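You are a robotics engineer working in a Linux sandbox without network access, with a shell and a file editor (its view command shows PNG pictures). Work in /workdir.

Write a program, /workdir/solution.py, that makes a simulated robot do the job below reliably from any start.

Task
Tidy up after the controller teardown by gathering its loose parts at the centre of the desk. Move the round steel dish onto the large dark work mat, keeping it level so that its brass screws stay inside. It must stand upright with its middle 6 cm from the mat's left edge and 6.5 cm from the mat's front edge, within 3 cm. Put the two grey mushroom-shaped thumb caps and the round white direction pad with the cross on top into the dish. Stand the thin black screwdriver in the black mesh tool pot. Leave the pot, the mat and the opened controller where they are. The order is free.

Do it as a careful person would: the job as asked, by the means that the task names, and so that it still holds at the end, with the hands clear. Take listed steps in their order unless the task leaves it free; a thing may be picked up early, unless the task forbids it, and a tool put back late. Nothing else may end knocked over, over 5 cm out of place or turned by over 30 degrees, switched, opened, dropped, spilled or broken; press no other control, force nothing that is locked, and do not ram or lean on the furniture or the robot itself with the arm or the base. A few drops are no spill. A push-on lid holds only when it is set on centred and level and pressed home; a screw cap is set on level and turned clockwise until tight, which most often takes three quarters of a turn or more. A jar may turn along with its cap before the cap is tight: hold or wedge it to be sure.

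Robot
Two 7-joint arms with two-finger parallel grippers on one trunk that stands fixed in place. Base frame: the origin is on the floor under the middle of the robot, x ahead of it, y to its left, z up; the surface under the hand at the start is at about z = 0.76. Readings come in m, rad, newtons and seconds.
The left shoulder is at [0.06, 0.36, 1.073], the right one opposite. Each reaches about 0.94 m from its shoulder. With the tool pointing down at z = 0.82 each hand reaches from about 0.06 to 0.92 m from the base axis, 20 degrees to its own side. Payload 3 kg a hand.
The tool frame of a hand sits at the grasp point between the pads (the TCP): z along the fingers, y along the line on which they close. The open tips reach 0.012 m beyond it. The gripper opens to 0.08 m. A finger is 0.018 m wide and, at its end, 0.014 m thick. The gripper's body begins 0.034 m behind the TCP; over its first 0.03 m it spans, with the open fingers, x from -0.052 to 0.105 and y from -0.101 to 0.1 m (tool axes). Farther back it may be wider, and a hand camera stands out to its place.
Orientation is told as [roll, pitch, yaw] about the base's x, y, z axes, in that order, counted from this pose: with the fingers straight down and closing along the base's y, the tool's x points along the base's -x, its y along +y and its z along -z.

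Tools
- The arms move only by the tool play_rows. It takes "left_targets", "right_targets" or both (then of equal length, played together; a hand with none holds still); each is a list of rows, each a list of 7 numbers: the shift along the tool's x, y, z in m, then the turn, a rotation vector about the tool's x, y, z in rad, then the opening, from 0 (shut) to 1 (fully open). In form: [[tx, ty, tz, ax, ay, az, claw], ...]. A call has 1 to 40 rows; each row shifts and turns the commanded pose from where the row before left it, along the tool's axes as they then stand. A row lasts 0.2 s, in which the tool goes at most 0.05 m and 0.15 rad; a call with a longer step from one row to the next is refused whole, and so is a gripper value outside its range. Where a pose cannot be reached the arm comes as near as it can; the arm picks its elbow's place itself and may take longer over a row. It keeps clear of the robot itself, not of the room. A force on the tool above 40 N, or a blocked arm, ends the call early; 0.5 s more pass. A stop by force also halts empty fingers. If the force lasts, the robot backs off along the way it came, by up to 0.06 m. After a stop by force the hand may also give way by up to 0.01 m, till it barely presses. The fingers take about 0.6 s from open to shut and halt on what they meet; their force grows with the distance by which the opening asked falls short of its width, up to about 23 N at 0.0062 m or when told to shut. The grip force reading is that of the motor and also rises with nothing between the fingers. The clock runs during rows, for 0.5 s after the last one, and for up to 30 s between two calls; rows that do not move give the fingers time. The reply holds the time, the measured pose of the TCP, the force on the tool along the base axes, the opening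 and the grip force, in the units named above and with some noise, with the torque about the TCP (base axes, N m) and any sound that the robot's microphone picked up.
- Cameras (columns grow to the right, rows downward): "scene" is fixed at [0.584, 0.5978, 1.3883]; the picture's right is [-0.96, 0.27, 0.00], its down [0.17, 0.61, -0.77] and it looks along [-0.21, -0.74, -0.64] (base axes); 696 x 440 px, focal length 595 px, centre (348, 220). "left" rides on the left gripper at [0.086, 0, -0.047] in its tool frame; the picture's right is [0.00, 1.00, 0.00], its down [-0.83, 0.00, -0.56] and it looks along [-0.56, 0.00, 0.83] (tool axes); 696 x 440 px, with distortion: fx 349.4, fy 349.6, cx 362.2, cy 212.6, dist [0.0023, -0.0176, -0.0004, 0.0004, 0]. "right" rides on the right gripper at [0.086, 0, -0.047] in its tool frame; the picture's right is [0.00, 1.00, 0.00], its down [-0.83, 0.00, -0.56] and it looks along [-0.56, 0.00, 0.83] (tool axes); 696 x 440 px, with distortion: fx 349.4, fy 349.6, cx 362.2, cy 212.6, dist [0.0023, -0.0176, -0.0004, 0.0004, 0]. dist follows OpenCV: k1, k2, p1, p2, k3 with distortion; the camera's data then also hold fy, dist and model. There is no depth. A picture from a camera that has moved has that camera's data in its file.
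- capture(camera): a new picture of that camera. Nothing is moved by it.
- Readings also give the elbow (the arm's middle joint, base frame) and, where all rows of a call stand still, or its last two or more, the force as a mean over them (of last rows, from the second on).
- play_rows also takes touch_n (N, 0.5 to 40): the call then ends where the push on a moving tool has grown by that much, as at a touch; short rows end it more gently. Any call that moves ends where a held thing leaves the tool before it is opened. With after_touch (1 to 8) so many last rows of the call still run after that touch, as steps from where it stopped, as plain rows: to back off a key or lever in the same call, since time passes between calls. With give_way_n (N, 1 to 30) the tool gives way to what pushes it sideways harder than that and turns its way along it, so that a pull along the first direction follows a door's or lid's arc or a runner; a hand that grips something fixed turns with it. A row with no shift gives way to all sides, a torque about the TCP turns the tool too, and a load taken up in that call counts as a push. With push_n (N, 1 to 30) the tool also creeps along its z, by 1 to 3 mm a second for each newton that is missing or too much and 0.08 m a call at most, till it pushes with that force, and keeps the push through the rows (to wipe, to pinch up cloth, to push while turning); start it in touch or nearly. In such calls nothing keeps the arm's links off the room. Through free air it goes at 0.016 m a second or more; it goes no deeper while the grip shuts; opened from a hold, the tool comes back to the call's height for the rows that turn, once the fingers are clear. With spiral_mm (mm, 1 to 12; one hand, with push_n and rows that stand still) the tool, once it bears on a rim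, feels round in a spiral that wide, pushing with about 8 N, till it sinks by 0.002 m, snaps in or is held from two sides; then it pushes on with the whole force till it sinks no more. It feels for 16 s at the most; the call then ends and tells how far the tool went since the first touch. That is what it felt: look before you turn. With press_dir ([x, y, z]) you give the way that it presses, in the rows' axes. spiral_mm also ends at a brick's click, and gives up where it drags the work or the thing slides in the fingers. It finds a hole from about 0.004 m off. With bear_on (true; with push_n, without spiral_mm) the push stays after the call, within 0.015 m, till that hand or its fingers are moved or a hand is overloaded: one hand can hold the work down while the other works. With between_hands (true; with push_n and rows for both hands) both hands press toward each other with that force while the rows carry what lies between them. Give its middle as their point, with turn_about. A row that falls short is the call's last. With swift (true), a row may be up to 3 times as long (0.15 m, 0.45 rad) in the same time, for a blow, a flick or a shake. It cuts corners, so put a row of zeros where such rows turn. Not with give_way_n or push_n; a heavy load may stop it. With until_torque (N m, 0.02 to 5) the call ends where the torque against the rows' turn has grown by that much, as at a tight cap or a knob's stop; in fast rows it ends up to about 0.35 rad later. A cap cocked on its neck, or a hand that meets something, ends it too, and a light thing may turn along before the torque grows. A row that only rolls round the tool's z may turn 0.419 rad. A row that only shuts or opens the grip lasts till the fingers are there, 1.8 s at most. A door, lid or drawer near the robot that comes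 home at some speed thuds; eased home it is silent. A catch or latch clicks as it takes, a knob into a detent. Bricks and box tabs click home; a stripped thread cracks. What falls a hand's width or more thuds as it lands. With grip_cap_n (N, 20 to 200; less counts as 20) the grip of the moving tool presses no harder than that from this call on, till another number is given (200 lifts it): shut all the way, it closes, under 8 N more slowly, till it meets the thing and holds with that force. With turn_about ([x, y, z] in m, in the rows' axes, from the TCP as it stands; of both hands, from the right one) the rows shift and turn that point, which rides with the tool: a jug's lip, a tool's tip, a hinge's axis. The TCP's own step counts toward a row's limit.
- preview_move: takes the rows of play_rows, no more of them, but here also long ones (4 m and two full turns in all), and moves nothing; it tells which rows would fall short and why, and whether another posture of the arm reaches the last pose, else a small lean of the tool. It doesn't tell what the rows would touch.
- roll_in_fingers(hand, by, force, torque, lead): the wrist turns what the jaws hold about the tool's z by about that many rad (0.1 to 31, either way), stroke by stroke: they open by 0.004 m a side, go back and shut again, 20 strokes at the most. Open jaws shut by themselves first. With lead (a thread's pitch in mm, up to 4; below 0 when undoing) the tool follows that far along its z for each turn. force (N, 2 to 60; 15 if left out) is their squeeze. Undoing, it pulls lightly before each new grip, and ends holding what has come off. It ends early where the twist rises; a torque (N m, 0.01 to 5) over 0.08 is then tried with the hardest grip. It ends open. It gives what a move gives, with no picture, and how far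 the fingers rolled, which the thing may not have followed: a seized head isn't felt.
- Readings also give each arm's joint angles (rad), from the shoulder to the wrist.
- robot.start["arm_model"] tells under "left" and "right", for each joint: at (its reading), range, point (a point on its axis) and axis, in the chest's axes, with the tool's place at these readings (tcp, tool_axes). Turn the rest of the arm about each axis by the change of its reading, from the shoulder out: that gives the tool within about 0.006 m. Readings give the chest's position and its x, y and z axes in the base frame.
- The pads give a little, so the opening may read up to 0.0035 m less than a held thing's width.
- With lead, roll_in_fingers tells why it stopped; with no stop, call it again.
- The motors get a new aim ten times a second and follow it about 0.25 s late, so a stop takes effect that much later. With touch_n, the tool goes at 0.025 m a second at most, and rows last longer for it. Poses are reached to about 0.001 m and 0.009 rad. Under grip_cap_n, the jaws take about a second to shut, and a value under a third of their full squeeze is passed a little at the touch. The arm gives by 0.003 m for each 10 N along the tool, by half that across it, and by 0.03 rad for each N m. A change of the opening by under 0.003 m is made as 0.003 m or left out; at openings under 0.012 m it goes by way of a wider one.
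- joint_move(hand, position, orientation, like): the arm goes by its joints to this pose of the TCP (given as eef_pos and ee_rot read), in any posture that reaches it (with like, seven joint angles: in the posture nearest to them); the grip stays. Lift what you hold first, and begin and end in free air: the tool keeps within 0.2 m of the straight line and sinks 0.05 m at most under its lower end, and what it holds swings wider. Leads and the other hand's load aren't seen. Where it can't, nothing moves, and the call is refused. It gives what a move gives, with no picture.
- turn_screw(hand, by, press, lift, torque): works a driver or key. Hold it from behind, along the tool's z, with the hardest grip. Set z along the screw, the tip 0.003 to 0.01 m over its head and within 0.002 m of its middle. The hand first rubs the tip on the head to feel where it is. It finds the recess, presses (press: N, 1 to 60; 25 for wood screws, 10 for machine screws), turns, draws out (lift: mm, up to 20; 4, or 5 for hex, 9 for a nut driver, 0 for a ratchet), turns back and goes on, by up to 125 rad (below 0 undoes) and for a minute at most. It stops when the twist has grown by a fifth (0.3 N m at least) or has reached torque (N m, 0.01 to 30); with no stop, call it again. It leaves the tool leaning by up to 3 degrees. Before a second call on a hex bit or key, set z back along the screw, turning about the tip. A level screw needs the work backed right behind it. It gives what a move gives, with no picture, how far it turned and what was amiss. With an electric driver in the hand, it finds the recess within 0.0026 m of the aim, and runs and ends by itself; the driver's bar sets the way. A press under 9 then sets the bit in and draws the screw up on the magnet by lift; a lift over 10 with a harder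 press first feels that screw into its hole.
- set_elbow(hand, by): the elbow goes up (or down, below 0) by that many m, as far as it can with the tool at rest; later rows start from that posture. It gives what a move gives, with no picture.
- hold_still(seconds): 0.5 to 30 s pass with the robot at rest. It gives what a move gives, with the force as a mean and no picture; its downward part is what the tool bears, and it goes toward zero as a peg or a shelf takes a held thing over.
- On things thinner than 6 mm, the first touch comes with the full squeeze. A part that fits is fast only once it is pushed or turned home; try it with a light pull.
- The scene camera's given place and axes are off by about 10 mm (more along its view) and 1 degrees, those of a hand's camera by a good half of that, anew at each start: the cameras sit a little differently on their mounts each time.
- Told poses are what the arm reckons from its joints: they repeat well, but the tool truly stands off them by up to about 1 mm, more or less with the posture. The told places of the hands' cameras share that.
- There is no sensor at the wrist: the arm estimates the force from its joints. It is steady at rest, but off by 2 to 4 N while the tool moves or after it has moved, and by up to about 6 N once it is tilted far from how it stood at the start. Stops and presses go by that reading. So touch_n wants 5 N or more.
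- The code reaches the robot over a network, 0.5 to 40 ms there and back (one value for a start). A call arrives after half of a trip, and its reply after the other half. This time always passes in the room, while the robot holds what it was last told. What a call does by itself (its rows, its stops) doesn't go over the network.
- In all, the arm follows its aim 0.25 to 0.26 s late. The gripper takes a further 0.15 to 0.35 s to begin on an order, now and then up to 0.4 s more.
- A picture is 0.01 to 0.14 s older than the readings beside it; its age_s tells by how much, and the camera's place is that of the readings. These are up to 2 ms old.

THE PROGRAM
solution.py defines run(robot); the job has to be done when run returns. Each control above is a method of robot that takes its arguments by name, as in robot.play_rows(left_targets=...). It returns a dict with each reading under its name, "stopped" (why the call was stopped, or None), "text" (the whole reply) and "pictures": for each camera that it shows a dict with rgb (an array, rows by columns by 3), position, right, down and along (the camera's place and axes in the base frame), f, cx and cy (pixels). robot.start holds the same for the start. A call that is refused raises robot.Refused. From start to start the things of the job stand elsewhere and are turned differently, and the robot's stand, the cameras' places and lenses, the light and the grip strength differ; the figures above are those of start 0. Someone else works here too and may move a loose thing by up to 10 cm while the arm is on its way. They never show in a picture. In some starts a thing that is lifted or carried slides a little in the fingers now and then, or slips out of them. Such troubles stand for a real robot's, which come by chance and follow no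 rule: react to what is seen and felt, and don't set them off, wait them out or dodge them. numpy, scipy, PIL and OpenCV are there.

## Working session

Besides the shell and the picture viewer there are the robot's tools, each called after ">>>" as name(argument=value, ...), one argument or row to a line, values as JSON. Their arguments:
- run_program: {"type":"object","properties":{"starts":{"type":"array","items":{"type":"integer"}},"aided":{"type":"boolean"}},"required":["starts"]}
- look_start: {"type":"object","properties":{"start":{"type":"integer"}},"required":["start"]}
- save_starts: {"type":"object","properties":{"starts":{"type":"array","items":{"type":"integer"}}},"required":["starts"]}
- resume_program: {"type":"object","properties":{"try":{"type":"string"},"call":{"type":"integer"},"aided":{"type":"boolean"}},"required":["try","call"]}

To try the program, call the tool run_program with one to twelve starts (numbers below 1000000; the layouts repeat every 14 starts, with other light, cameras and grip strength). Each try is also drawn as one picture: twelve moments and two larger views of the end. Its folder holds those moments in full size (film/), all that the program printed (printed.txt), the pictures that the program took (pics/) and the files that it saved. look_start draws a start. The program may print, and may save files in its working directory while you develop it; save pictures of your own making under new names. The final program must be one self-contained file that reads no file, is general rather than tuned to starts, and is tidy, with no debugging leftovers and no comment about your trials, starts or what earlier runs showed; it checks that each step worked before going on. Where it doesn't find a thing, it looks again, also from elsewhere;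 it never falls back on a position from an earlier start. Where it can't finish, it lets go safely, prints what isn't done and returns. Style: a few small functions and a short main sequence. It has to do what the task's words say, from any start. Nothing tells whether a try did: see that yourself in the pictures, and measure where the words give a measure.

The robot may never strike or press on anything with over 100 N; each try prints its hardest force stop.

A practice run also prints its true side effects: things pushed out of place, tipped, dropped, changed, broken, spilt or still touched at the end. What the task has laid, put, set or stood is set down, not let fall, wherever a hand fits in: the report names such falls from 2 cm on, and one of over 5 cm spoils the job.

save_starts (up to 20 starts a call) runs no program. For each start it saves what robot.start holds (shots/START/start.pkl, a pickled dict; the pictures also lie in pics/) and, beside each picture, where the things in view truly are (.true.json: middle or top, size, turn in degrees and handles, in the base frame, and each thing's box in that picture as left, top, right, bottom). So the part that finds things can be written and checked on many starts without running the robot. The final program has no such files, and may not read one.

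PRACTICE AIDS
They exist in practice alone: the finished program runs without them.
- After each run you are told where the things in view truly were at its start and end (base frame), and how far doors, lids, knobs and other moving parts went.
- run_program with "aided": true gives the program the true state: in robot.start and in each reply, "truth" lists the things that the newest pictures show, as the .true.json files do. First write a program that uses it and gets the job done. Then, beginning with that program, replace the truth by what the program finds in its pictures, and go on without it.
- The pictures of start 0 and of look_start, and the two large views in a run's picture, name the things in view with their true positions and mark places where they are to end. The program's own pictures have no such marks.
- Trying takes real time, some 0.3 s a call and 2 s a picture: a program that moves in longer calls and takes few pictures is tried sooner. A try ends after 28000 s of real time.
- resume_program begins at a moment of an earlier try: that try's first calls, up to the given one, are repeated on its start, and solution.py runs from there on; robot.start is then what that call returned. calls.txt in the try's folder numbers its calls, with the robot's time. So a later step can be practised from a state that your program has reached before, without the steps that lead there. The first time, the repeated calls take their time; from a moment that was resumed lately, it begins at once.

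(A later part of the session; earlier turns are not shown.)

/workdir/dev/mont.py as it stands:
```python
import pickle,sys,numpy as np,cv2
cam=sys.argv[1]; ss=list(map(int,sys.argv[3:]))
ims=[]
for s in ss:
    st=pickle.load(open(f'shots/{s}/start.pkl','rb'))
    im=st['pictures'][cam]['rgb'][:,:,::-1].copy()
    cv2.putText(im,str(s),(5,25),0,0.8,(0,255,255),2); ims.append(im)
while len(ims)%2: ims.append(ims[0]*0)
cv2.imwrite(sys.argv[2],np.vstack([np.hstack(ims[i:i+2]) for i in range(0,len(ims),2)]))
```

View /workdir/dev/m1.png

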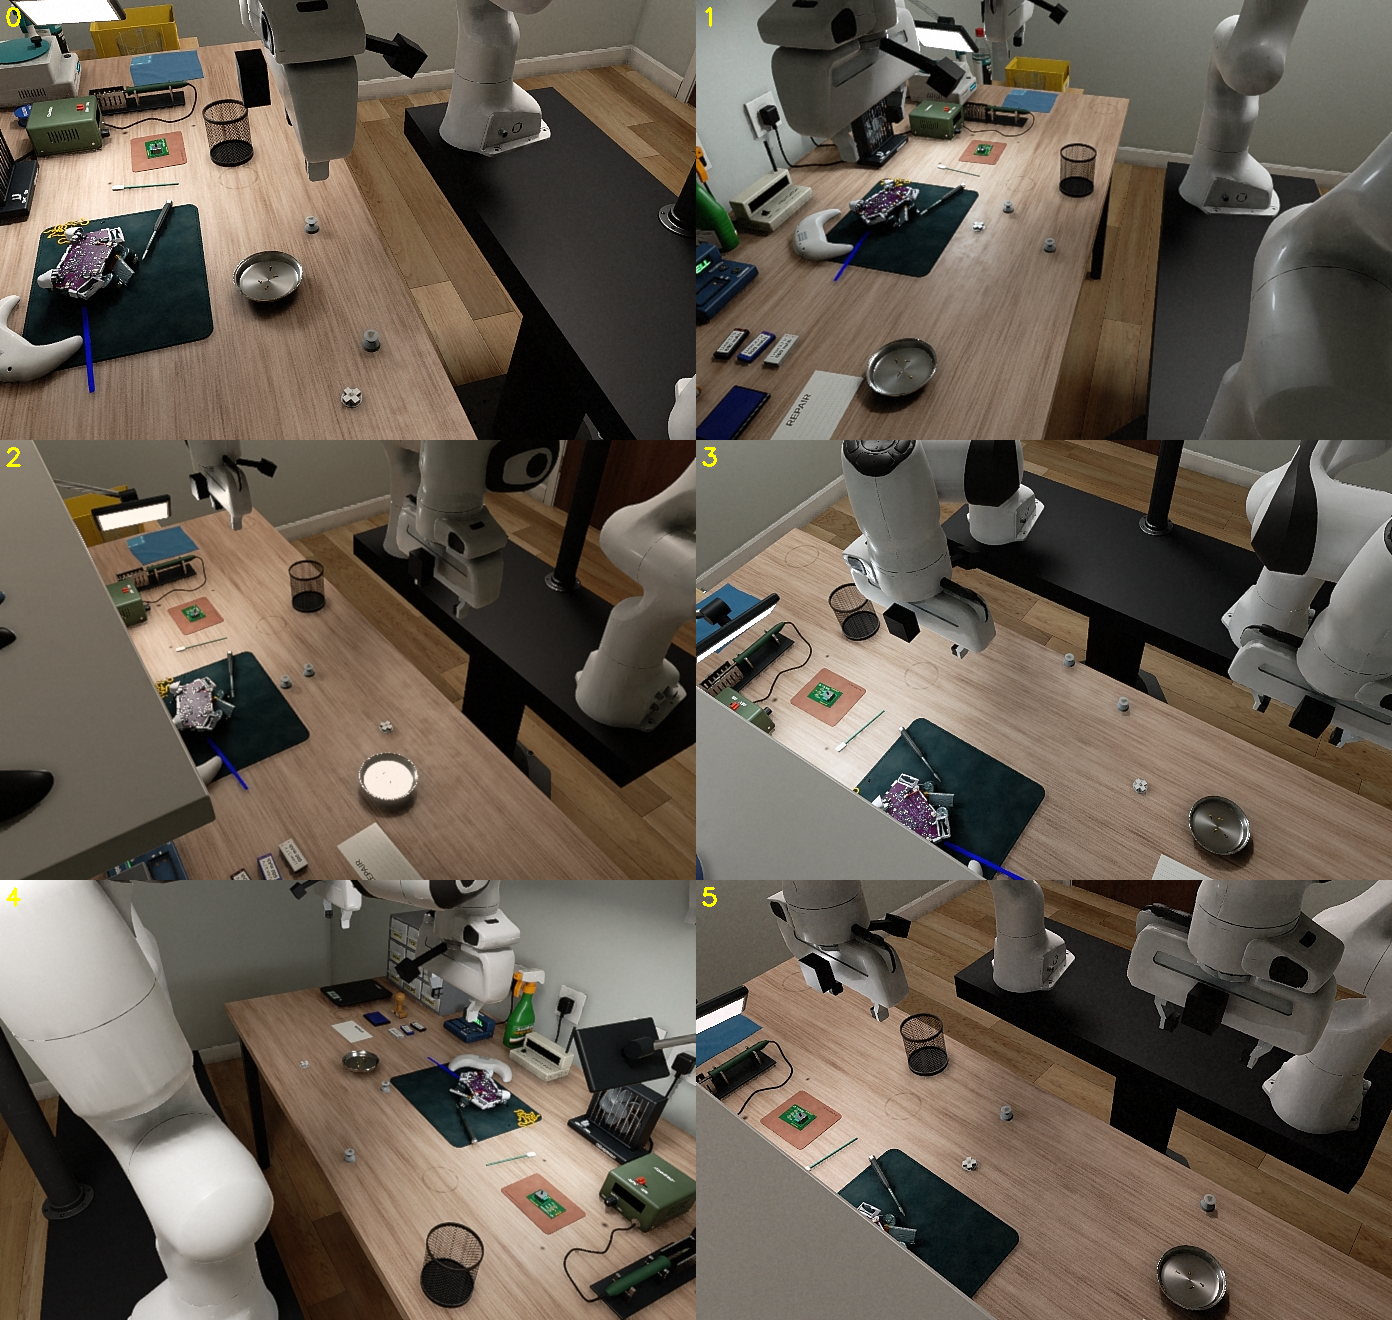

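View /workdir/dev/m2.png

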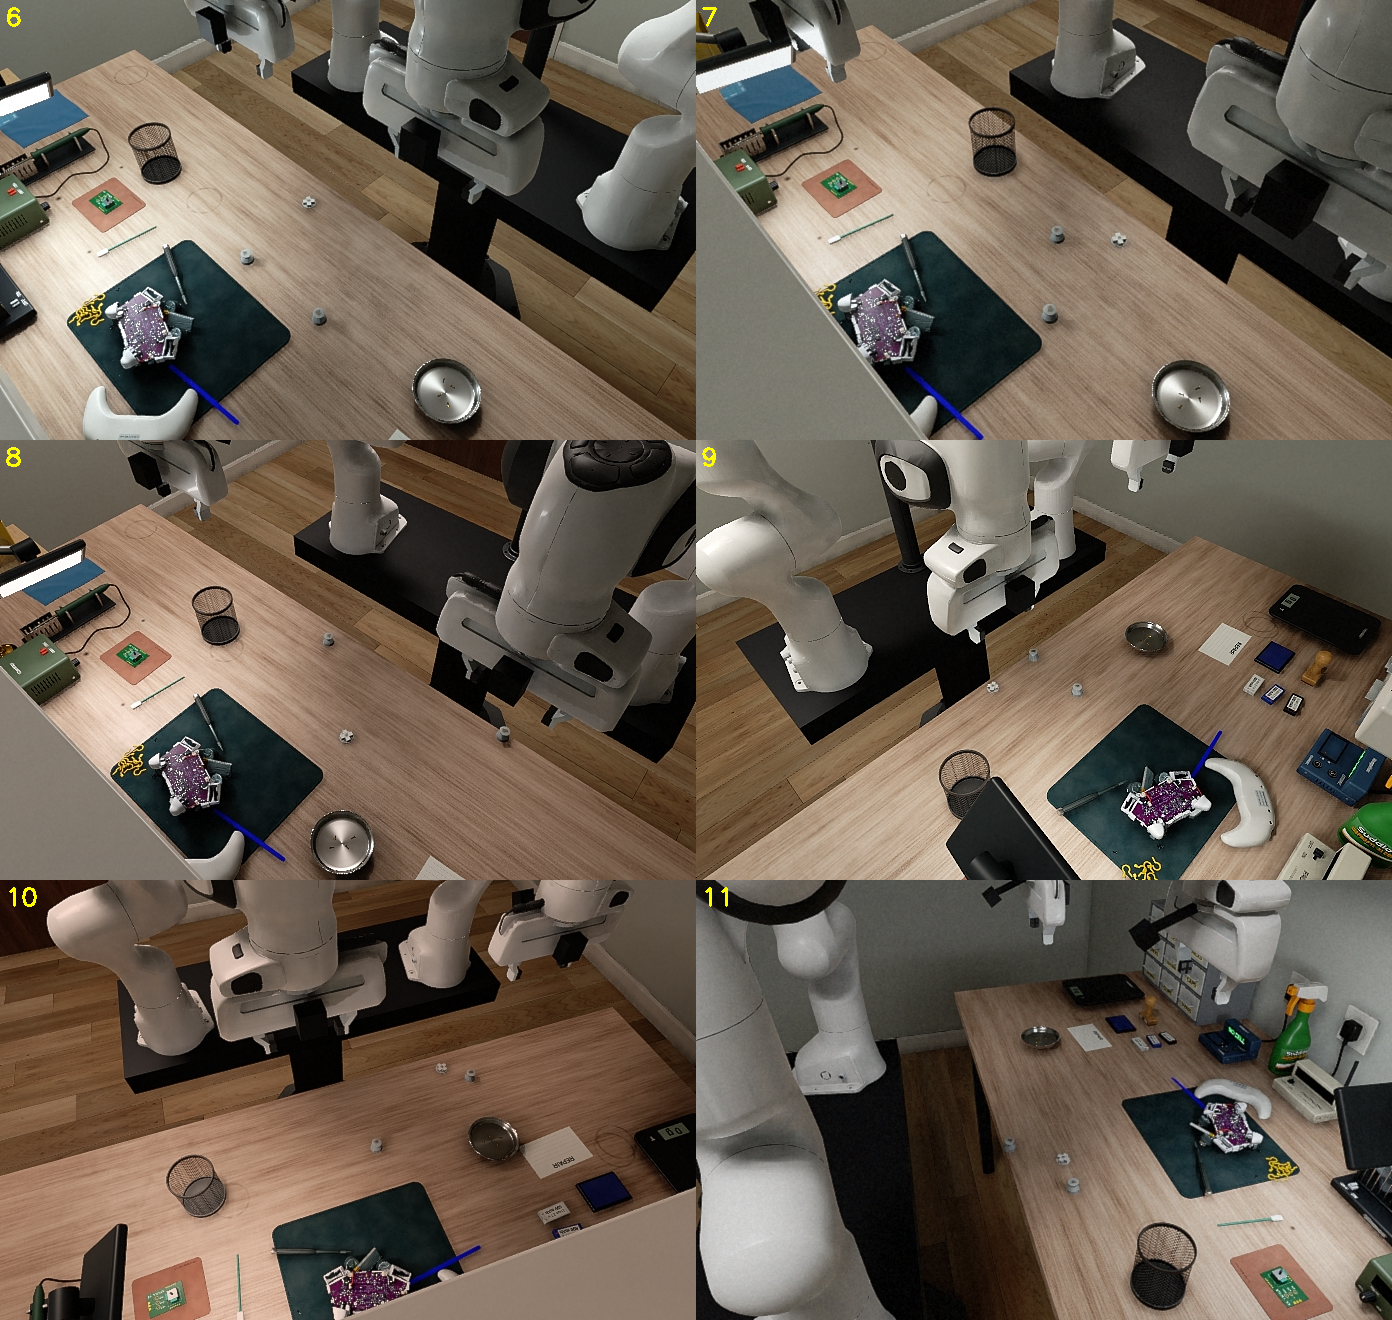

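```bash
cd /workdir; python3 dev/mont.py right dev/m4.png 1 2 3 4 12 13; python3 dev/mont.py left dev/m5.png 1 2 3 8 12 13
```

```text
(no output)
```

View /workdir/dev/m4.png

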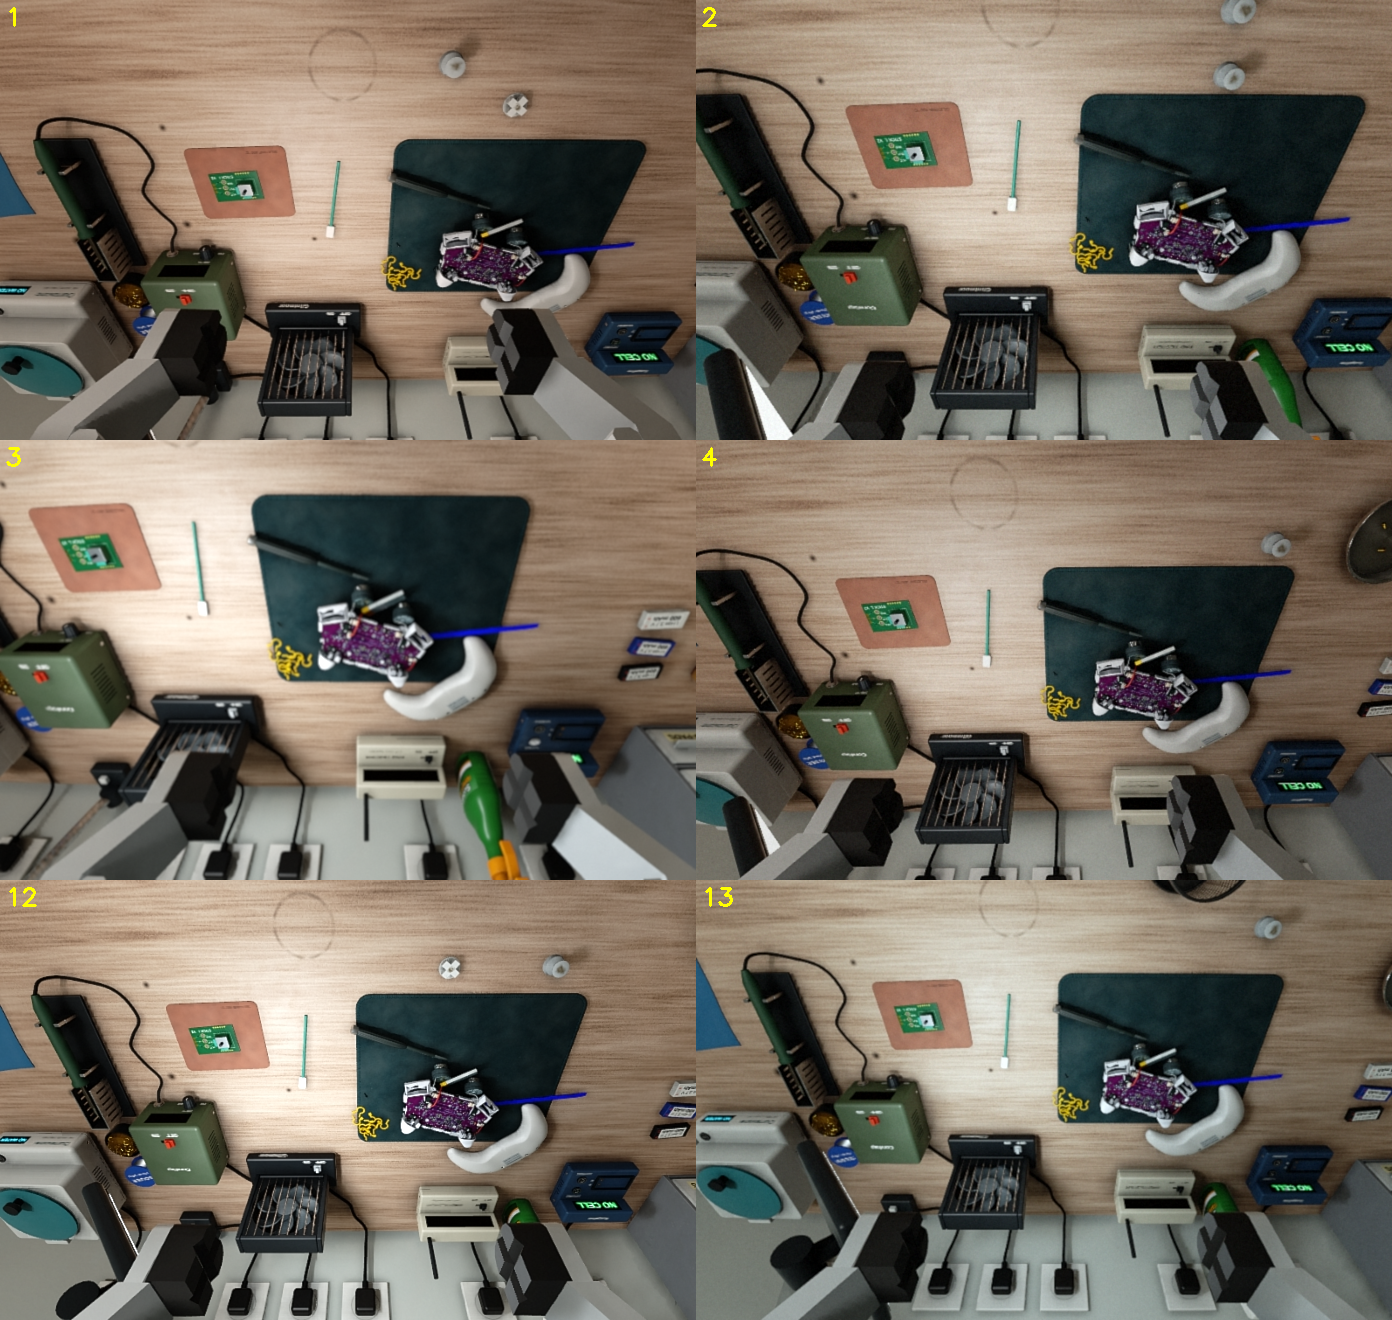

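```bash
cd /workdir; cat > dev/cams.py <<'E'
import json,pickle
import numpy as np
from scipy.spatial.transform import Rotation as Rot
np.set_printoptions(precision=4,suppress=True,linewidth=200)
R0=np.diag([-1.,1,-1])
for s in range(0,20,2):
    st=pickle.load(open(f'shots/{s}/start.pkl','rb'))
    for h in ['left','right']:
        p=st['pictures'][h]; R=Rot.from_euler('xyz',st[h+'_ee_rot']).as_matrix()@R0
        print(s,h,R.T@(p['position']-st[h+'_eef_pos']),R.T@p['along'],p['f'],p['fy'],p['cx'],p['cy'],p['dist'],p['model'],p['rgb'].shape)
E
python3 dev/cams.py
cat > solution.py <<'E'
import numpy as np, pickle
from scipy.spatial.transform import Rotation as Rot
R0=np.diag([-1.,1,-1])
def ori(yaw=0,pitch=0,roll=0):
    return Rot.from_euler('z',yaw,degrees=True).as_matrix()@Rot.from_euler('y',pitch,degrees=True).as_matrix()@Rot.from_euler('x',roll,degrees=True).as_matrix()@R0
class B:
    def __init__(s,robot): s.r=robot; s.last=robot.start; s.log=[]
    def pose(s,h): return np.array(s.last[h+'_eef_pos']), Rot.from_euler('xyz',s.last[h+'_ee_rot']).as_matrix()@R0
    def move(s,h,p,R,claw=1,**kw):
        p0,Ra=s.pose(h); p=np.array(p,float)
        rv=Rot.from_matrix(Ra.T@R).as_rotvec()
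        n=int(max(np.linalg.norm(p-p0)/0.04,np.linalg.norm(rv)/0.13))+1
        rows=[]
        for i in range(n):
            Ri=Ra@Rot.from_rotvec(rv*i/n).as_matrix()
            rows.append([*map(float,Ri.T@(p-p0)/n),*map(float,rv/n),claw])
        s.last=s.r.play_rows(**{h+'_targets':rows},**kw)
        p1,R1=s.pose(h)
        print(h,'err',np.round(p1-p,4),np.round(Rot.from_matrix(R1.T@R).as_rotvec(),4),s.last['stopped'],list(s.last['pictures']),s.last['time'])
    def shot(s,c):
        r=s.r.capture(camera=c); s.log.append(r); return r
def run(robot):
    b=B(robot)
    print(robot.start['truth'][:3] if isinstance(robot.start['truth'],list) else robot.start['truth'])
    b.move('right',[0.45,-0.4,1.1],ori())
    print(b.last['text']); print(b.last.keys())
    b.move('left',[0.5,0.0,0.86],ori())
    r=b.shot('left'); print(r['text']); print(r.keys())
    b.move('left',[0.47,0.0,0.82],ori(0,-20))
    b.shot('left')
    b.move('left',[0.43,0.15,0.86],ori())
    b.shot('left')
    b.move('left',[0.40,0.13,0.82],ori(0,-20))
    b.shot('left')
    b.move('left',[0.5,0.25,1.0],ori())
    b.move('right',[0.66,-0.2,0.9],ori())
    b.shot('right')
    b.move('right',[0.68,-0.21,0.85],ori(70))
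    b.shot('right')
    b.move('right',[0.6,-0.25,1.0],ori())
    b.move('right',[0.45,-0.385,0.95],ori())
    b.shot('right')
    print(robot.preview_move(right_targets=[[0,0,0,0,1.0,0,1]])['text'])
    print(robot.preview_move(right_targets=[[-0.6,0,0,0,0,0,1]]))
    pickle.dump(b.log,open('log.pkl','wb'))
E
```

```text
0 left [ 0.086  -0.0003 -0.0477] [-0.5616 -0.0011  0.8274] 349.4 349.6 362.2 212.6 [ 0.0023 -0.0176 -0.0004  0.0004  0.    ] radial (440, 696, 3)
0 right [ 0.0856  0.0003 -0.0478] [-0.5616  0.0006  0.8274] 349.4 349.6 362.2 212.6 [ 0.0023 -0.0176 -0.0004  0.0004  0.    ] radial (440, 696, 3)
2 left [ 0.0863  0.0007 -0.0476] [-0.5626  0.0005  0.8267] 349.4 349.6 362.2 212.6 [ 0.0023 -0.0176 -0.0004  0.0004  0.    ] radial (440, 696, 3)
2 right [ 0.0856 -0.0005 -0.0478] [-0.5618  0.0016  0.8272] 349.4 349.6 362.2 212.6 [ 0.0023 -0.0176 -0.0004  0.0004  0.    ] radial (440, 696, 3)
4 left [ 0.086   0.0004 -0.0478] [-0.5639  0.0007  0.8258] 349.4 349.6 362.2 212.6 [ 0.0023 -0.0176 -0.0004  0.0004  0.    ] radial (440, 696, 3)
4 right [ 0.0857 -0.0006 -0.0478] [-0.5631  0.0008  0.8264] 349.4 349.6 362.2 212.6 [ 0.0023 -0.0176 -0.0004  0.0004  0.    ] radial (440, 696, 3)
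6 left [ 0.0864 -0.0001 -0.0477] [-0.5618 -0.0001  0.8272] 349.4 349.6 362.2 212.6 [ 0.0023 -0.0176 -0.0004  0.0004  0.    ] radial (440, 696, 3)
6 right [ 0.0854  0.     -0.048 ] [-0.5621 -0.001   0.8271] 349.4 349.6 362.2 212.6 [ 0.0023 -0.0176 -0.0004  0.0004  0.    ] radial (440, 696, 3)
8 left [ 0.0856 -0.0005 -0.0476] [-0.5641 -0.0009  0.8257] 349.4 349.6 362.2 212.6 [ 0.0023 -0.0176 -0.0004  0.0004  0.    ] radial (440, 696, 3)
8 right [ 0.0857  0.0007 -0.0481] [-0.564  -0.0005  0.8258] 349.4 349.6 362.2 212.6 [ 0.0023 -0.0176 -0.0004  0.0004  0.    ] radial (440, 696, 3)
10 left [ 0.0856  0.0004 -0.0477] [-0.562  -0.0006  0.8272] 349.4 349.6 362.2 212.6 [ 0.0023 -0.0176 -0.0004  0.0004  0.    ] radial (440, 696, 3)
10 right [ 0.0863 -0.0008 -0.0481] [-0.5617 -0.0015  0.8273] 349.4 349.6 362.2 212.6 [ 0.0023 -0.0176 -0.0004  0.0004  0.    ] radial (440, 696, 3)
12 left [ 0.0855 -0.0004 -0.0478] [-0.5622  0.001   0.827 ] 349.4 349.6 362.2 212.6 [ 0.0023 -0.0176 -0.0004  0.0004  0.    ] radial (440, 696, 3)
12 right [ 0.0856  0.0006 -0.0482] [-0.5626  0.0006  0.8268] 349.4 349.6 362.2 212.6 [ 0.0023 -0.0176 -0.0004  0.0004  0.    ] radial (440, 696, 3)
14 left [ 0.0862  0.0006 -0.0476] [-0.5631 -0.0007  0.8263] 349.4 349.6 362.2 212.6 [ 0.0023 -0.0176 -0.0004  0.0004  0.    ] radial (440, 696, 3)
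14 right [ 0.0856 -0.0006 -0.0479] [-0.5629 -0.0005  0.8265] 349.4 349.6 362.2 212.6 [ 0.0023 -0.0176 -0.0004  0.0004  0.    ] radial (440, 696, 3)
16 left [ 0.0853  0.     -0.0475] [-0.5634 -0.0003  0.8262] 349.4 349.6 362.2 212.6 [ 0.0023 -0.0176 -0.0004  0.0004  0.    ] radial (440, 696, 3)
16 right [ 0.0865  0.0002 -0.0479] [-0.5632  0.0006  0.8264] 349.4 349.6 362.2 212.6 [ 0.0023 -0.0176 -0.0004  0.0004  0.    ] radial (440, 696, 3)
18 left [ 0.0855 -0.0001 -0.048 ] [-0.5623  0.0004  0.827 ] 349.4 349.6 362.2 212.6 [ 0.0023 -0.0176 -0.0004  0.0004  0.    ] radial (440, 696, 3)
18 right [ 0.0861  0.0003 -0.0481] [-0.562   0.0003  0.8271] 349.4 349.6 362.2 212.6 [ 0.0023 -0.0176 -0.0004  0.0004  0.    ] radial (440, 696, 3)
```

>>> run_program(
  starts=[0],
  aided=true,
)

```text
start 0: the program ran to its end; ended at 20 s after 19 calls; force stops 0; side effects: none; picture: runs/002_start0/film.png
truly, at the start (base frame, m): screw dish middle [0.541, -0.027, 0.772], turned -68.0 degrees; black work mat top [0.693, -0.01, 0.763], turned -90.0 degrees; black precision screwdriver middle [0.697, -0.187, 0.769], turned 161.0 degrees; tool pot middle [0.552, -0.385, 0.809], turned 171.0 degrees; white direction pad middle [0.476, 0.188, 0.764], turned 113.0 degrees; used thumb cap middle [0.429, 0.116, 0.77], turned 39.0 degrees; used thumb cap middle [0.453, -0.134, 0.77], turned 62.0 degrees; red battery lead middle [0.764, -0.138, 0.794]; grey-faced rumble motor middle [0.739, -0.132, 0.772], turned -86.0 degrees; repair card middle [0.66, 0.33, 0.76], turned -86.0 degrees; foam swab middle [0.712, -0.325, 0.763], turned -8.0 degrees; pouch battery middle [0.747, -0.105, 0.773], turned -62.0 degrees; right trigger middle [0.813, -0.177, 0.8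], turned to -0.0 degrees (shut 0.0, open 18.0); green thumbstick board middle [0.69, -0.445, 0.772], turned -85.0 degrees; opened game controller middle [0.791, -0.122, 0.792], turned -107.0 degrees; silicone heat mat middle [0.688, -0.438, 0.761], turned -88.0 degrees
truly, at the end (base frame, m): screw dish middle [0.541, -0.027, 0.772], turned -68.0 degrees; black work mat top [0.693, -0.01, 0.763], turned -90.0 degrees; black precision screwdriver middle [0.697, -0.187, 0.769], turned 161.0 degrees; tool pot middle [0.552, -0.385, 0.809], turned 171.0 degrees; white direction pad middle [0.476, 0.188, 0.764], turned 113.0 degrees; used thumb cap middle [0.429, 0.116, 0.77], turned 39.0 degrees; used thumb cap middle [0.453, -0.134, 0.77], turned 62.0 degrees; repair card middle [0.66, 0.33, 0.76], turned -86.0 degrees; green thumbstick board middle [0.69, -0.445, 0.772], turned -85.0 degrees; silicone heat mat middle [0.688, -0.438, 0.761], turned -88.0 degrees; soldering iron cord middle [0.671, -0.568, 0.766]; foam swab middle [0.712, -0.325, 0.763], turned -8.0 degrees; white cell pack middle [0.771, 0.252, 0.765], turned -87.0 degrees; brass screw middle [0.53, -0.028, 0.775], turned -134.0 degrees; soldering iron middle [0.705, -0.63, 0.798], turned 90.0 degrees; open ink pad middle [0.765, 0.365, 0.765], turned -90.0 degrees
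truly, parts that move: right trigger turns from 0 (shut) to 18 (open) degrees: -0 at the start, -0 to -0 on the way, -0 at the end; inner thumbstick turns from 0 (shut) to 22 (open) degrees: 0 at the start, 0 to 0 on the way, 0 at the end; left trigger turns from 0 (shut) to 18 (open) degrees: -0 at the start, -0 to -0 on the way, -0 at the end; parts scale tare button slides from 0 (shut) to 2 (open) mm: -0 at the start, -0 to -0 on the way, -0 at the end; outer thumbstick turns from 0 (shut) to 22 (open) degrees: 0 at the start, 0 to 0 on the way, 0 at the end
e)', 'right hand would fall short': 'row 1 (row 1: the arm is stretched; short by 0.188 m and 0.0 rad; no clear posture reaches the last pose from here)', 'truth': [{'name': 'screw dish', 'centre': [0.541, -0.027, 0.772], 'size': [0.1, 0.098, 0.024], 'yaw': -68.0, 'tilt': 0, 'foot_top_z': [0.76, 0.784]}, {'name': 'black work mat', 'top': [0.693, -0.01, 0.763], 'size': [0.14, 0.124], 'yaw': -90.0}, {'name': 'black precision screwdriver', 'centre': [0.697, -0.187, 0.769], 'size': [0.012, 0.012, 0.132], 'yaw': 161.0, 'tilt': 90, 'foot_top_z': [0.761, 0.777]}, {'name': 'tool pot', 'centre': [0.552, -0.385, 0.809], 'size': [0.08, 0.08, 0.098], 'yaw': 171.0, 'tilt': 0, 'foot_top_z': [0.76, 0.858]}, {'name': 'white direction pad', 'centre': [0.476, 0.188, 0.764], 'size': [0.025, 0.025, 0.008], 'yaw': 113.0, 'tilt': 0, 'foot_top_z': [0.76, 0.768]}, {'name': 'used thumb cap', 'centre': [0.429, 0.116, 0.77], 'size': [0.025, 0.025, 0.02], 'yaw': 39.0, 'tilt': 0, 'foot_top_z': [0.76, 0.78]}, {'name': 'used thumb cap', 'centre': [0.453, -0.134, 0.77], 'size': [0.025, 0.025, 0.02], 'yaw': 62.0, 'tilt': 0, 'foot_top_z': [0.76, 0.78]}, {'name': 'repair card', 'centre': [0.66, 0.33, 0.76], 'size': [0.127, 0.076, 0.0], 'yaw': -86.0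, 'tilt': 0, 'foot_top_z': [0.76, 0.76]}, {'name': 'green thumbstick board', 'centre': [0.69, -0.445, 0.772], 'size': [0.06, 0.04, 0.021], 'yaw': -85.0, 'tilt': 0, 'foot_top_z': [0.762, 0.783]}, {'name': 'silicone heat mat', 'centre': [0.688, -0.438, 0.761], 'size': [0.12, 0.1, 0.002], 'yaw': -88.0, 'tilt': 0, 'foot_top_z': [0.76, 0.762]}, {'name': 'soldering iron cord', 'centre': [0.671, -0.568, 0.766], 'corners': [[0.79, -0.55, 0.773], [0.79, -0.55, 0.773], [0.615, -0.568, 0.762], [0.602, -0.628, 0.789]], 'top_z': 0.798}, {'name': 'foam swab', 'centre': [0.712, -0.325, 0.763], 'size': [0.115, 0.011, 0.006], 'yaw': -8.0, 'tilt': 0, 'foot_top_z': [0.76, 0.766]}, {'name': 'white cell pack', 'centre': [0.771, 0.252, 0.765], 'size': [0.054, 0.024, 0.01], 'yaw': -87.0, 'tilt': 0, 'foot_top_z': [0.76, 0.77]}, {'name': 'brass screw', 'centre': [0.53, -0.028, 0.775], 'size': [0.004, 0.004, 0.007], 'yaw': -134.0, 'tilt': 81, 'foot_top_z': [0.773, 0.778]}, {'name': 'soldering iron', 'centre': [0.705, -0.63, 0.798], 'size': [0.02, 0.02, 0.185], 'yaw': 90.0, 'tilt': 90, 'foot_top_z': [0.785, 0.811]}, {'name': 'open ink pad', 'centre': [0.765, 0.365, 0.765], 'size': [0.085, 0.06, 0.011], 'yaw': -90.0, 'tilt': 0, 'foot_top_z': [0.76, 0.771]}], 'pictures': {}}
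```

```bash
cd /workdir; ls -R runs/002_start0 | head -80; cut -c1-700 runs/002_start0/printed.txt; cut -c1-200 runs/002_start0/calls.txt
```

```text
runs/002_start0:
calls.txt
film
film.png
log.pkl
pics
printed.txt
solution.py

runs/002_start0/film:
00_0s.png
01_0s.png
02_5s.png
03_5s.png
04_5s.png
05_11s.png
06_11s.png
07_18s.png
08_18s.png
09_18s.png
10_20s.png
11_20s.png

runs/002_start0/pics:
000_left.json
000_left.png
000_right.json
000_right.png
000_scene.json
000_scene.png
003_left.json
003_left.png
006_left.json
006_left.png
008_left.json
008_left.png
010_left.json
010_left.png
014_right.json
014_right.png
016_right.json
016_right.png
020_right.json
020_right.png
[{'name': 'screw dish', 'centre': [0.541, -0.027, 0.772], 'size': [0.1, 0.098, 0.024], 'yaw': -68.0, 'tilt': 0, 'foot_top_z': [0.76, 0.784]}, {'name': 'black work mat', 'top': [0.693, -0.01, 0.763], 'size': [0.14, 0.124], 'yaw': -90.0}, {'name': 'black precision screwdriver', 'centre': [0.697, -0.187, 0.769], 'size': [0.012, 0.012, 0.132], 'yaw': 161.0, 'tilt': 90, 'foot_top_z': [0.761, 0.777]}]
right err [-0.0007  0.0005 -0.001 ] [ 0.003 -0.002  0.002] None [] 1.6
time: 1.6
left_eef_pos: [0.5034, 0.1302, 1.1055]
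left_ee_rot: [0.0, 0.0, 0.0]
left_force: [1.5, -0.2, 0.7]
left_torque: [0.06, 0.16, 0.04]
left_grip_width: 0.0801
left_gripper_force: 0.0
left_joint angles: [0.38, -0.171, 0.094, 2.173, 0.017, 1.138, 0.464]
left_elbow: [0.0829, 0.343, 1.3979]
right_eef_pos: [0.4493, -0.3995, 1.099]
right_ee_rot: [0.003, 0.002, 0.002]
right_force: [-0.3, 0.8, -1.0]
right_torque: [0.06, 0.03, -0.08]
right_grip_width: 0.0801
right_gripper_force: 0.1
right_joint angles: [-0.023, -0.504, -0.073, 2.499, -0.035, 1.148, -0.075]
right_elbow: [-0.021, -0.3641, 1.389]
right joints allow a turn about the tool's z of: [3.142, -4.538]
chest position: [0.0001, 0.0003, 1.073]
chest axes: [[1.0, 0.0, -0.0001], [0.0, 1.0, -0.0002], [0.0001, 0.0002, 1.0]]
dict_keys(['stopped', 'text', 'time', 'left_eef_pos', 'left_ee_rot', 'left_force', 'left_torque', 'left_grip_width', 'left_gripper_force', 'left_joint angles', 'left_elbow', 'right_eef_pos', 'right_ee_rot', 'right_force', 'right_torque', 'right_grip_width', 'right_gripper_force', 'right_joint angles', 'right_elbow', "right joints allow a turn about the tool's z of", 'chest position', 'chest axes', 'truth', 'pictures'])
left err [-0.0003 -0.0002  0.0002] [0.002 0.    0.   ] None [] 3.5
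taken
dict_keys(['stopped', 'text', 'taken', 'truth', 'pictures'])
left err [ 0.0006  0.0009 -0.0005] [-0.0047 -0.0021 -0.0019] None [] 5.3
left err [-0.0007 -0.0019  0.    ] [0.002 0.002 0.005] None [] 7.4
left err [-0.0003  0.0003  0.0009] [-0.003   0.0049 -0.0028] None [] 8.8
left err [ 0.0002  0.0003 -0.0006] [-0.002 -0.007  0.   ] None [] 10.7
right err [0.0007 0.     0.0001] [-0.002 -0.005  0.   ] None [] 13.0
right err [ 0.0008 -0.0005  0.0001] [-0.005  -0.002   0.0003] None [] 15.5
right err [-0.0007 -0.0003 -0.0006] [ 0.008  0.002 -0.002] None [] 18.0
right err [ 0.     -0.0006  0.0003] [0.002 0.002 0.002] None [] 19.7
every row is in reach
{'stopped': None, 'text': 'right hand would fall short: row 1 (row 1: the arm is stretched; short by 0.188 m and 0.0 rad; no clear posture reaches the last pose from here)', 'right hand would fall short': 'row 1 (row 1: the arm is stretched; short by 0.188 m and 0.0 rad; no clear posture reaches the last pose from here)', 'truth': [{'name': 'screw dish', 'centre': [0.541, -0.027, 0.772], 'size': [0.1, 0.098, 0.024], 'yaw': -68.0, 'tilt': 0, 'foot_top_z': [0.76, 0.784]}, {'name': 'black work mat', 'top': [0.693, -0.01, 0.763], 'size': [0.14, 0.124], 'yaw': -90.0}, {'name': 'black precision screwdriver', 'centre': [0.697, -0.187, 0.769], 'size': [0.012, 0.012, 0.132], 'yaw': 161.0, 'tilt': 90,
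1 1.6 s play_rows
2 3.5 s play_rows
3 3.5 s capture
4 5.3 s play_rows
5 5.3 s capture
6 7.4 s play_rows
7 7.4 s capture
8 8.8 s play_rows
9 8.8 s capture
10 10.7 s play_rows
11 13.0 s play_rows
12 13.0 s capture
13 15.5 s play_rows
14 15.5 s capture
15 18.0 s play_rows
16 19.7 s play_rows
17 19.7 s capture
18 19.7 s preview_move
19 19.7 s preview_move
```

```bash
cd /workdir; cat > dev/grid.py <<'E'
import sys,cv2,numpy as np
# grid.py out cols scale files...
out=sys.argv[1]; cols=int(sys.argv[2]); sc=float(sys.argv[3]); ims=[]
for f in sys.argv[4:]:
    im=cv2.imread(f); im=cv2.resize(im,None,fx=sc,fy=sc,interpolation=cv2.INTER_AREA if sc<1 else cv2.INTER_CUBIC)
    cv2.putText(im,f.split('/')[-1][:-4],(4,16),0,0.5,(0,255,255),1); ims.append(im)
h=max(i.shape[0] for i in ims); w=max(i.shape[1] for i in ims)
ims=[cv2.copyMakeBorder(i,0,h-i.shape[0],0,w-i.shape[1],0) for i in ims]
while len(ims)%cols: ims.append(ims[0]*0)
cv2.imwrite(out,np.vstack([np.hstack(ims[i:i+cols]) for i in range(0,len(ims),cols)]))
E
P=runs/002_start0/pics; python3 dev/grid.py dev/g.png 2 1 $P/003_left.png $P/006_left.png $P/008_left.png $P/010_left.png $P/014_right.png $P/016_right.png $P/020_right.png
```

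```text
(no output)
```

View /workdir/dev/g.png

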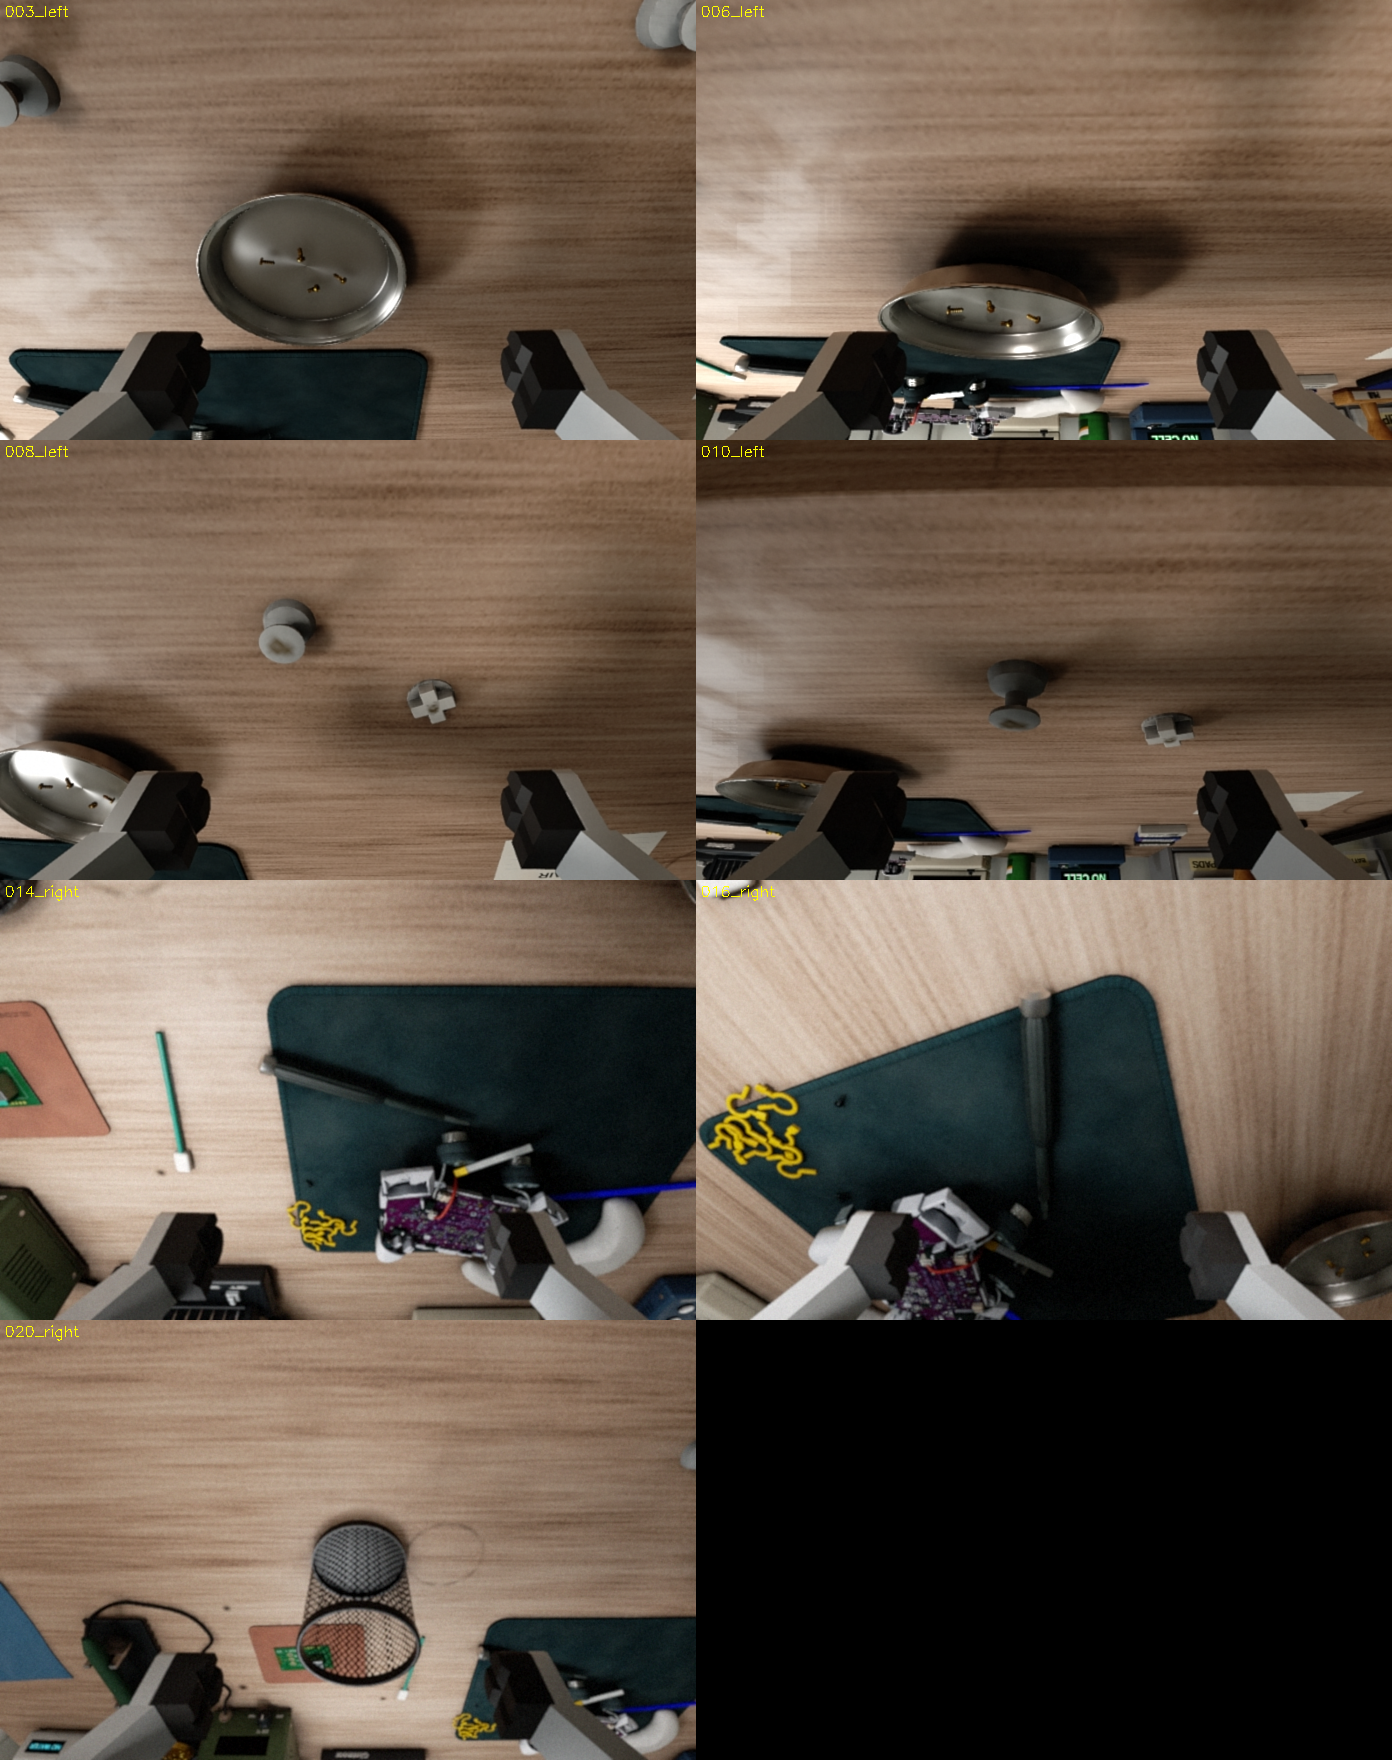

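```bash
cd /workdir; python3 - <<'E'
s=open('solution.py').read()
s=s[:s.index('def run(robot)')]
open('dev/base.py','w').write(s)
s+='''
def campose(cam,yaw,tilt):
    # tilt: camera's angle from straight down
    R=ori(yaw,34.2-tilt)
    return np.array(cam)-R@np.array([0.086,0,-0.0477]),R
def run(robot):
    b=B(robot)
    b.move('right',[0.45,-0.4,1.1],ori())
    b.move('left',*campose([0.541,-0.027,0.95],0,0)); b.shot('left')
    b.move('left',*campose([0.476,0.188,0.93],0,0)); b.shot('left')
    b.move('left',*campose([0.42,-0.027,0.88],0,60)); b.shot('left')
    b.move('left',*campose([0.42,-0.027,0.815],0,62)); b.shot('left')
    b.move('left',*campose([0.35,-0.027,0.815],0,65)); b.shot('left')
    b.move('left',*campose([0.34,0.15,0.815],0,65)); b.shot('left')
    b.move('left',[0.5,0.1,1.05],ori(0))
    b.move('left',[0.5,0.1,1.05],ori(-90,-40))
    b.move('right',[0.5,-0.2,0.98],ori(0),claw=0.3)
    b.shot('left')
    b.move('right',[0.5,-0.2,0.98],ori(90),claw=0.3)
    b.shot('left')
    pickle.dump(b.log,open('log.pkl','wb'))
'''
open('solution.py','w').write(s)
E
```

```text
(no output)
```

>>> run_program(
  starts=[0],
  aided=true,
)

```text
start 0: the program ran to its end; ended at 26 s after 19 calls; force stops 0; side effects: none; picture: runs/003_start0/film.png
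truly, at the start (base frame, m): screw dish middle [0.541, -0.027, 0.772], turned -68.0 degrees; black work mat top [0.693, -0.01, 0.763], turned -90.0 degrees; black precision screwdriver middle [0.697, -0.187, 0.769], turned 161.0 degrees; tool pot middle [0.552, -0.385, 0.809], turned 171.0 degrees; white direction pad middle [0.476, 0.188, 0.764], turned 113.0 degrees; used thumb cap middle [0.429, 0.116, 0.77], turned 39.0 degrees; used thumb cap middle [0.453, -0.134, 0.77], turned 62.0 degrees; red battery lead middle [0.764, -0.138, 0.794]; grey-faced rumble motor middle [0.739, -0.132, 0.772], turned -86.0 degrees; repair card middle [0.66, 0.33, 0.76], turned -86.0 degrees; foam swab middle [0.712, -0.325, 0.763], turned -8.0 degrees; pouch battery middle [0.747, -0.105, 0.773], turned -62.0 degrees; right trigger middle [0.813, -0.177, 0.8], turned to -0.0 degrees (shut 0.0, open 18.0); green thumbstick board middle [0.69, -0.445, 0.772], turned -85.0 degrees; opened game controller middle [0.791, -0.122, 0.792], turned -107.0 degrees; silicone heat mat middle [0.688, -0.438, 0.761], turned -88.0 degrees
truly, at the end (base frame, m): screw dish middle [0.541, -0.027, 0.772], turned -68.0 degrees; black work mat top [0.693, -0.01, 0.763], turned -90.0 degrees; black precision screwdriver middle [0.697, -0.187, 0.769], turned 161.0 degrees; tool pot middle [0.552, -0.385, 0.809], turned 171.0 degrees; white direction pad middle [0.476, 0.188, 0.764], turned 113.0 degrees; used thumb cap middle [0.429, 0.116, 0.77], turned 39.0 degrees; used thumb cap middle [0.453, -0.134, 0.77], turned 62.0 degrees; brass screw middle [0.535, -0.045, 0.775], turned 116.0 degrees; brass screw middle [0.53, -0.028, 0.775], turned -134.0 degrees; brass screw middle [0.554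, -0.024, 0.775], turned -14.0 degrees; right motor lead middle [0.751, -0.146, 0.792]; grey-faced rumble motor middle [0.739, -0.132, 0.772], turned -86.0 degrees; right motor plug middle [0.759, -0.145, 0.795], turned -107.0 degrees; red battery lead middle [0.764, -0.138, 0.794]; pouch battery middle [0.747, -0.105, 0.773], turned -62.0 degrees; battery plug middle [0.778, -0.148, 0.797], turned -107.0 degrees
truly, parts that move: right trigger turns from 0 (shut) to 18 (open) degrees: -0 at the start, -0 to -0 on the way, -0 at the end; inner thumbstick turns from 0 (shut) to 22 (open) degrees: 0 at the start, 0 to 0 on the way, 0 at the end; left trigger turns from 0 (shut) to 18 (open) degrees: -0 at the start, -0 to -0 on the way, -0 at the end
right err [ 0.001   0.0008 -0.0007] [ 0.002 -0.003 -0.   ] None [] 2.3
left err [-0.0006 -0.0007  0.0009] [-0.0012  0.0019 -0.0041] None [] 4.4
left err [-0.001   0.0005  0.0001] [ 0.002  -0.0031 -0.    ] None [] 6.1
left err [ 0.0019  0.001  -0.0006] [ 0.002  -0.0023 -0.    ] None [] 9.2
left err [-0.     -0.0015  0.0005] [-0.0017  0.0018  0.0044] None [] 10.8
left err [ 0.0006  0.0001 -0.0002] [ 0.004   0.0034 -0.0017] None [] 12.5
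left err [ 0.0004  0.0004 -0.0005] [-0.003   0.0014 -0.0017] None [] 14.0
left err [0.0002 0.0002 0.    ] [-0.    -0.003  0.003] None [] 16.8
left err [-0.0006 -0.0004 -0.0004] [-0.0003 -0.0031 -0.0063] None [] 20.1
right err [-0.0003 -0.0008  0.    ] [-0.002  0.004 -0.004] None [] 22.5
right err [ 0.     -0.0001  0.    ] [ 0.002  -0.002   0.0052] None [] 25.6
```

```bash
cd /workdir; P=runs/003_start0/pics; python3 dev/grid.py dev/g.png 2 1 $(ls $P/*_left.png | tail -n +2)
```

```text
(no output)
```

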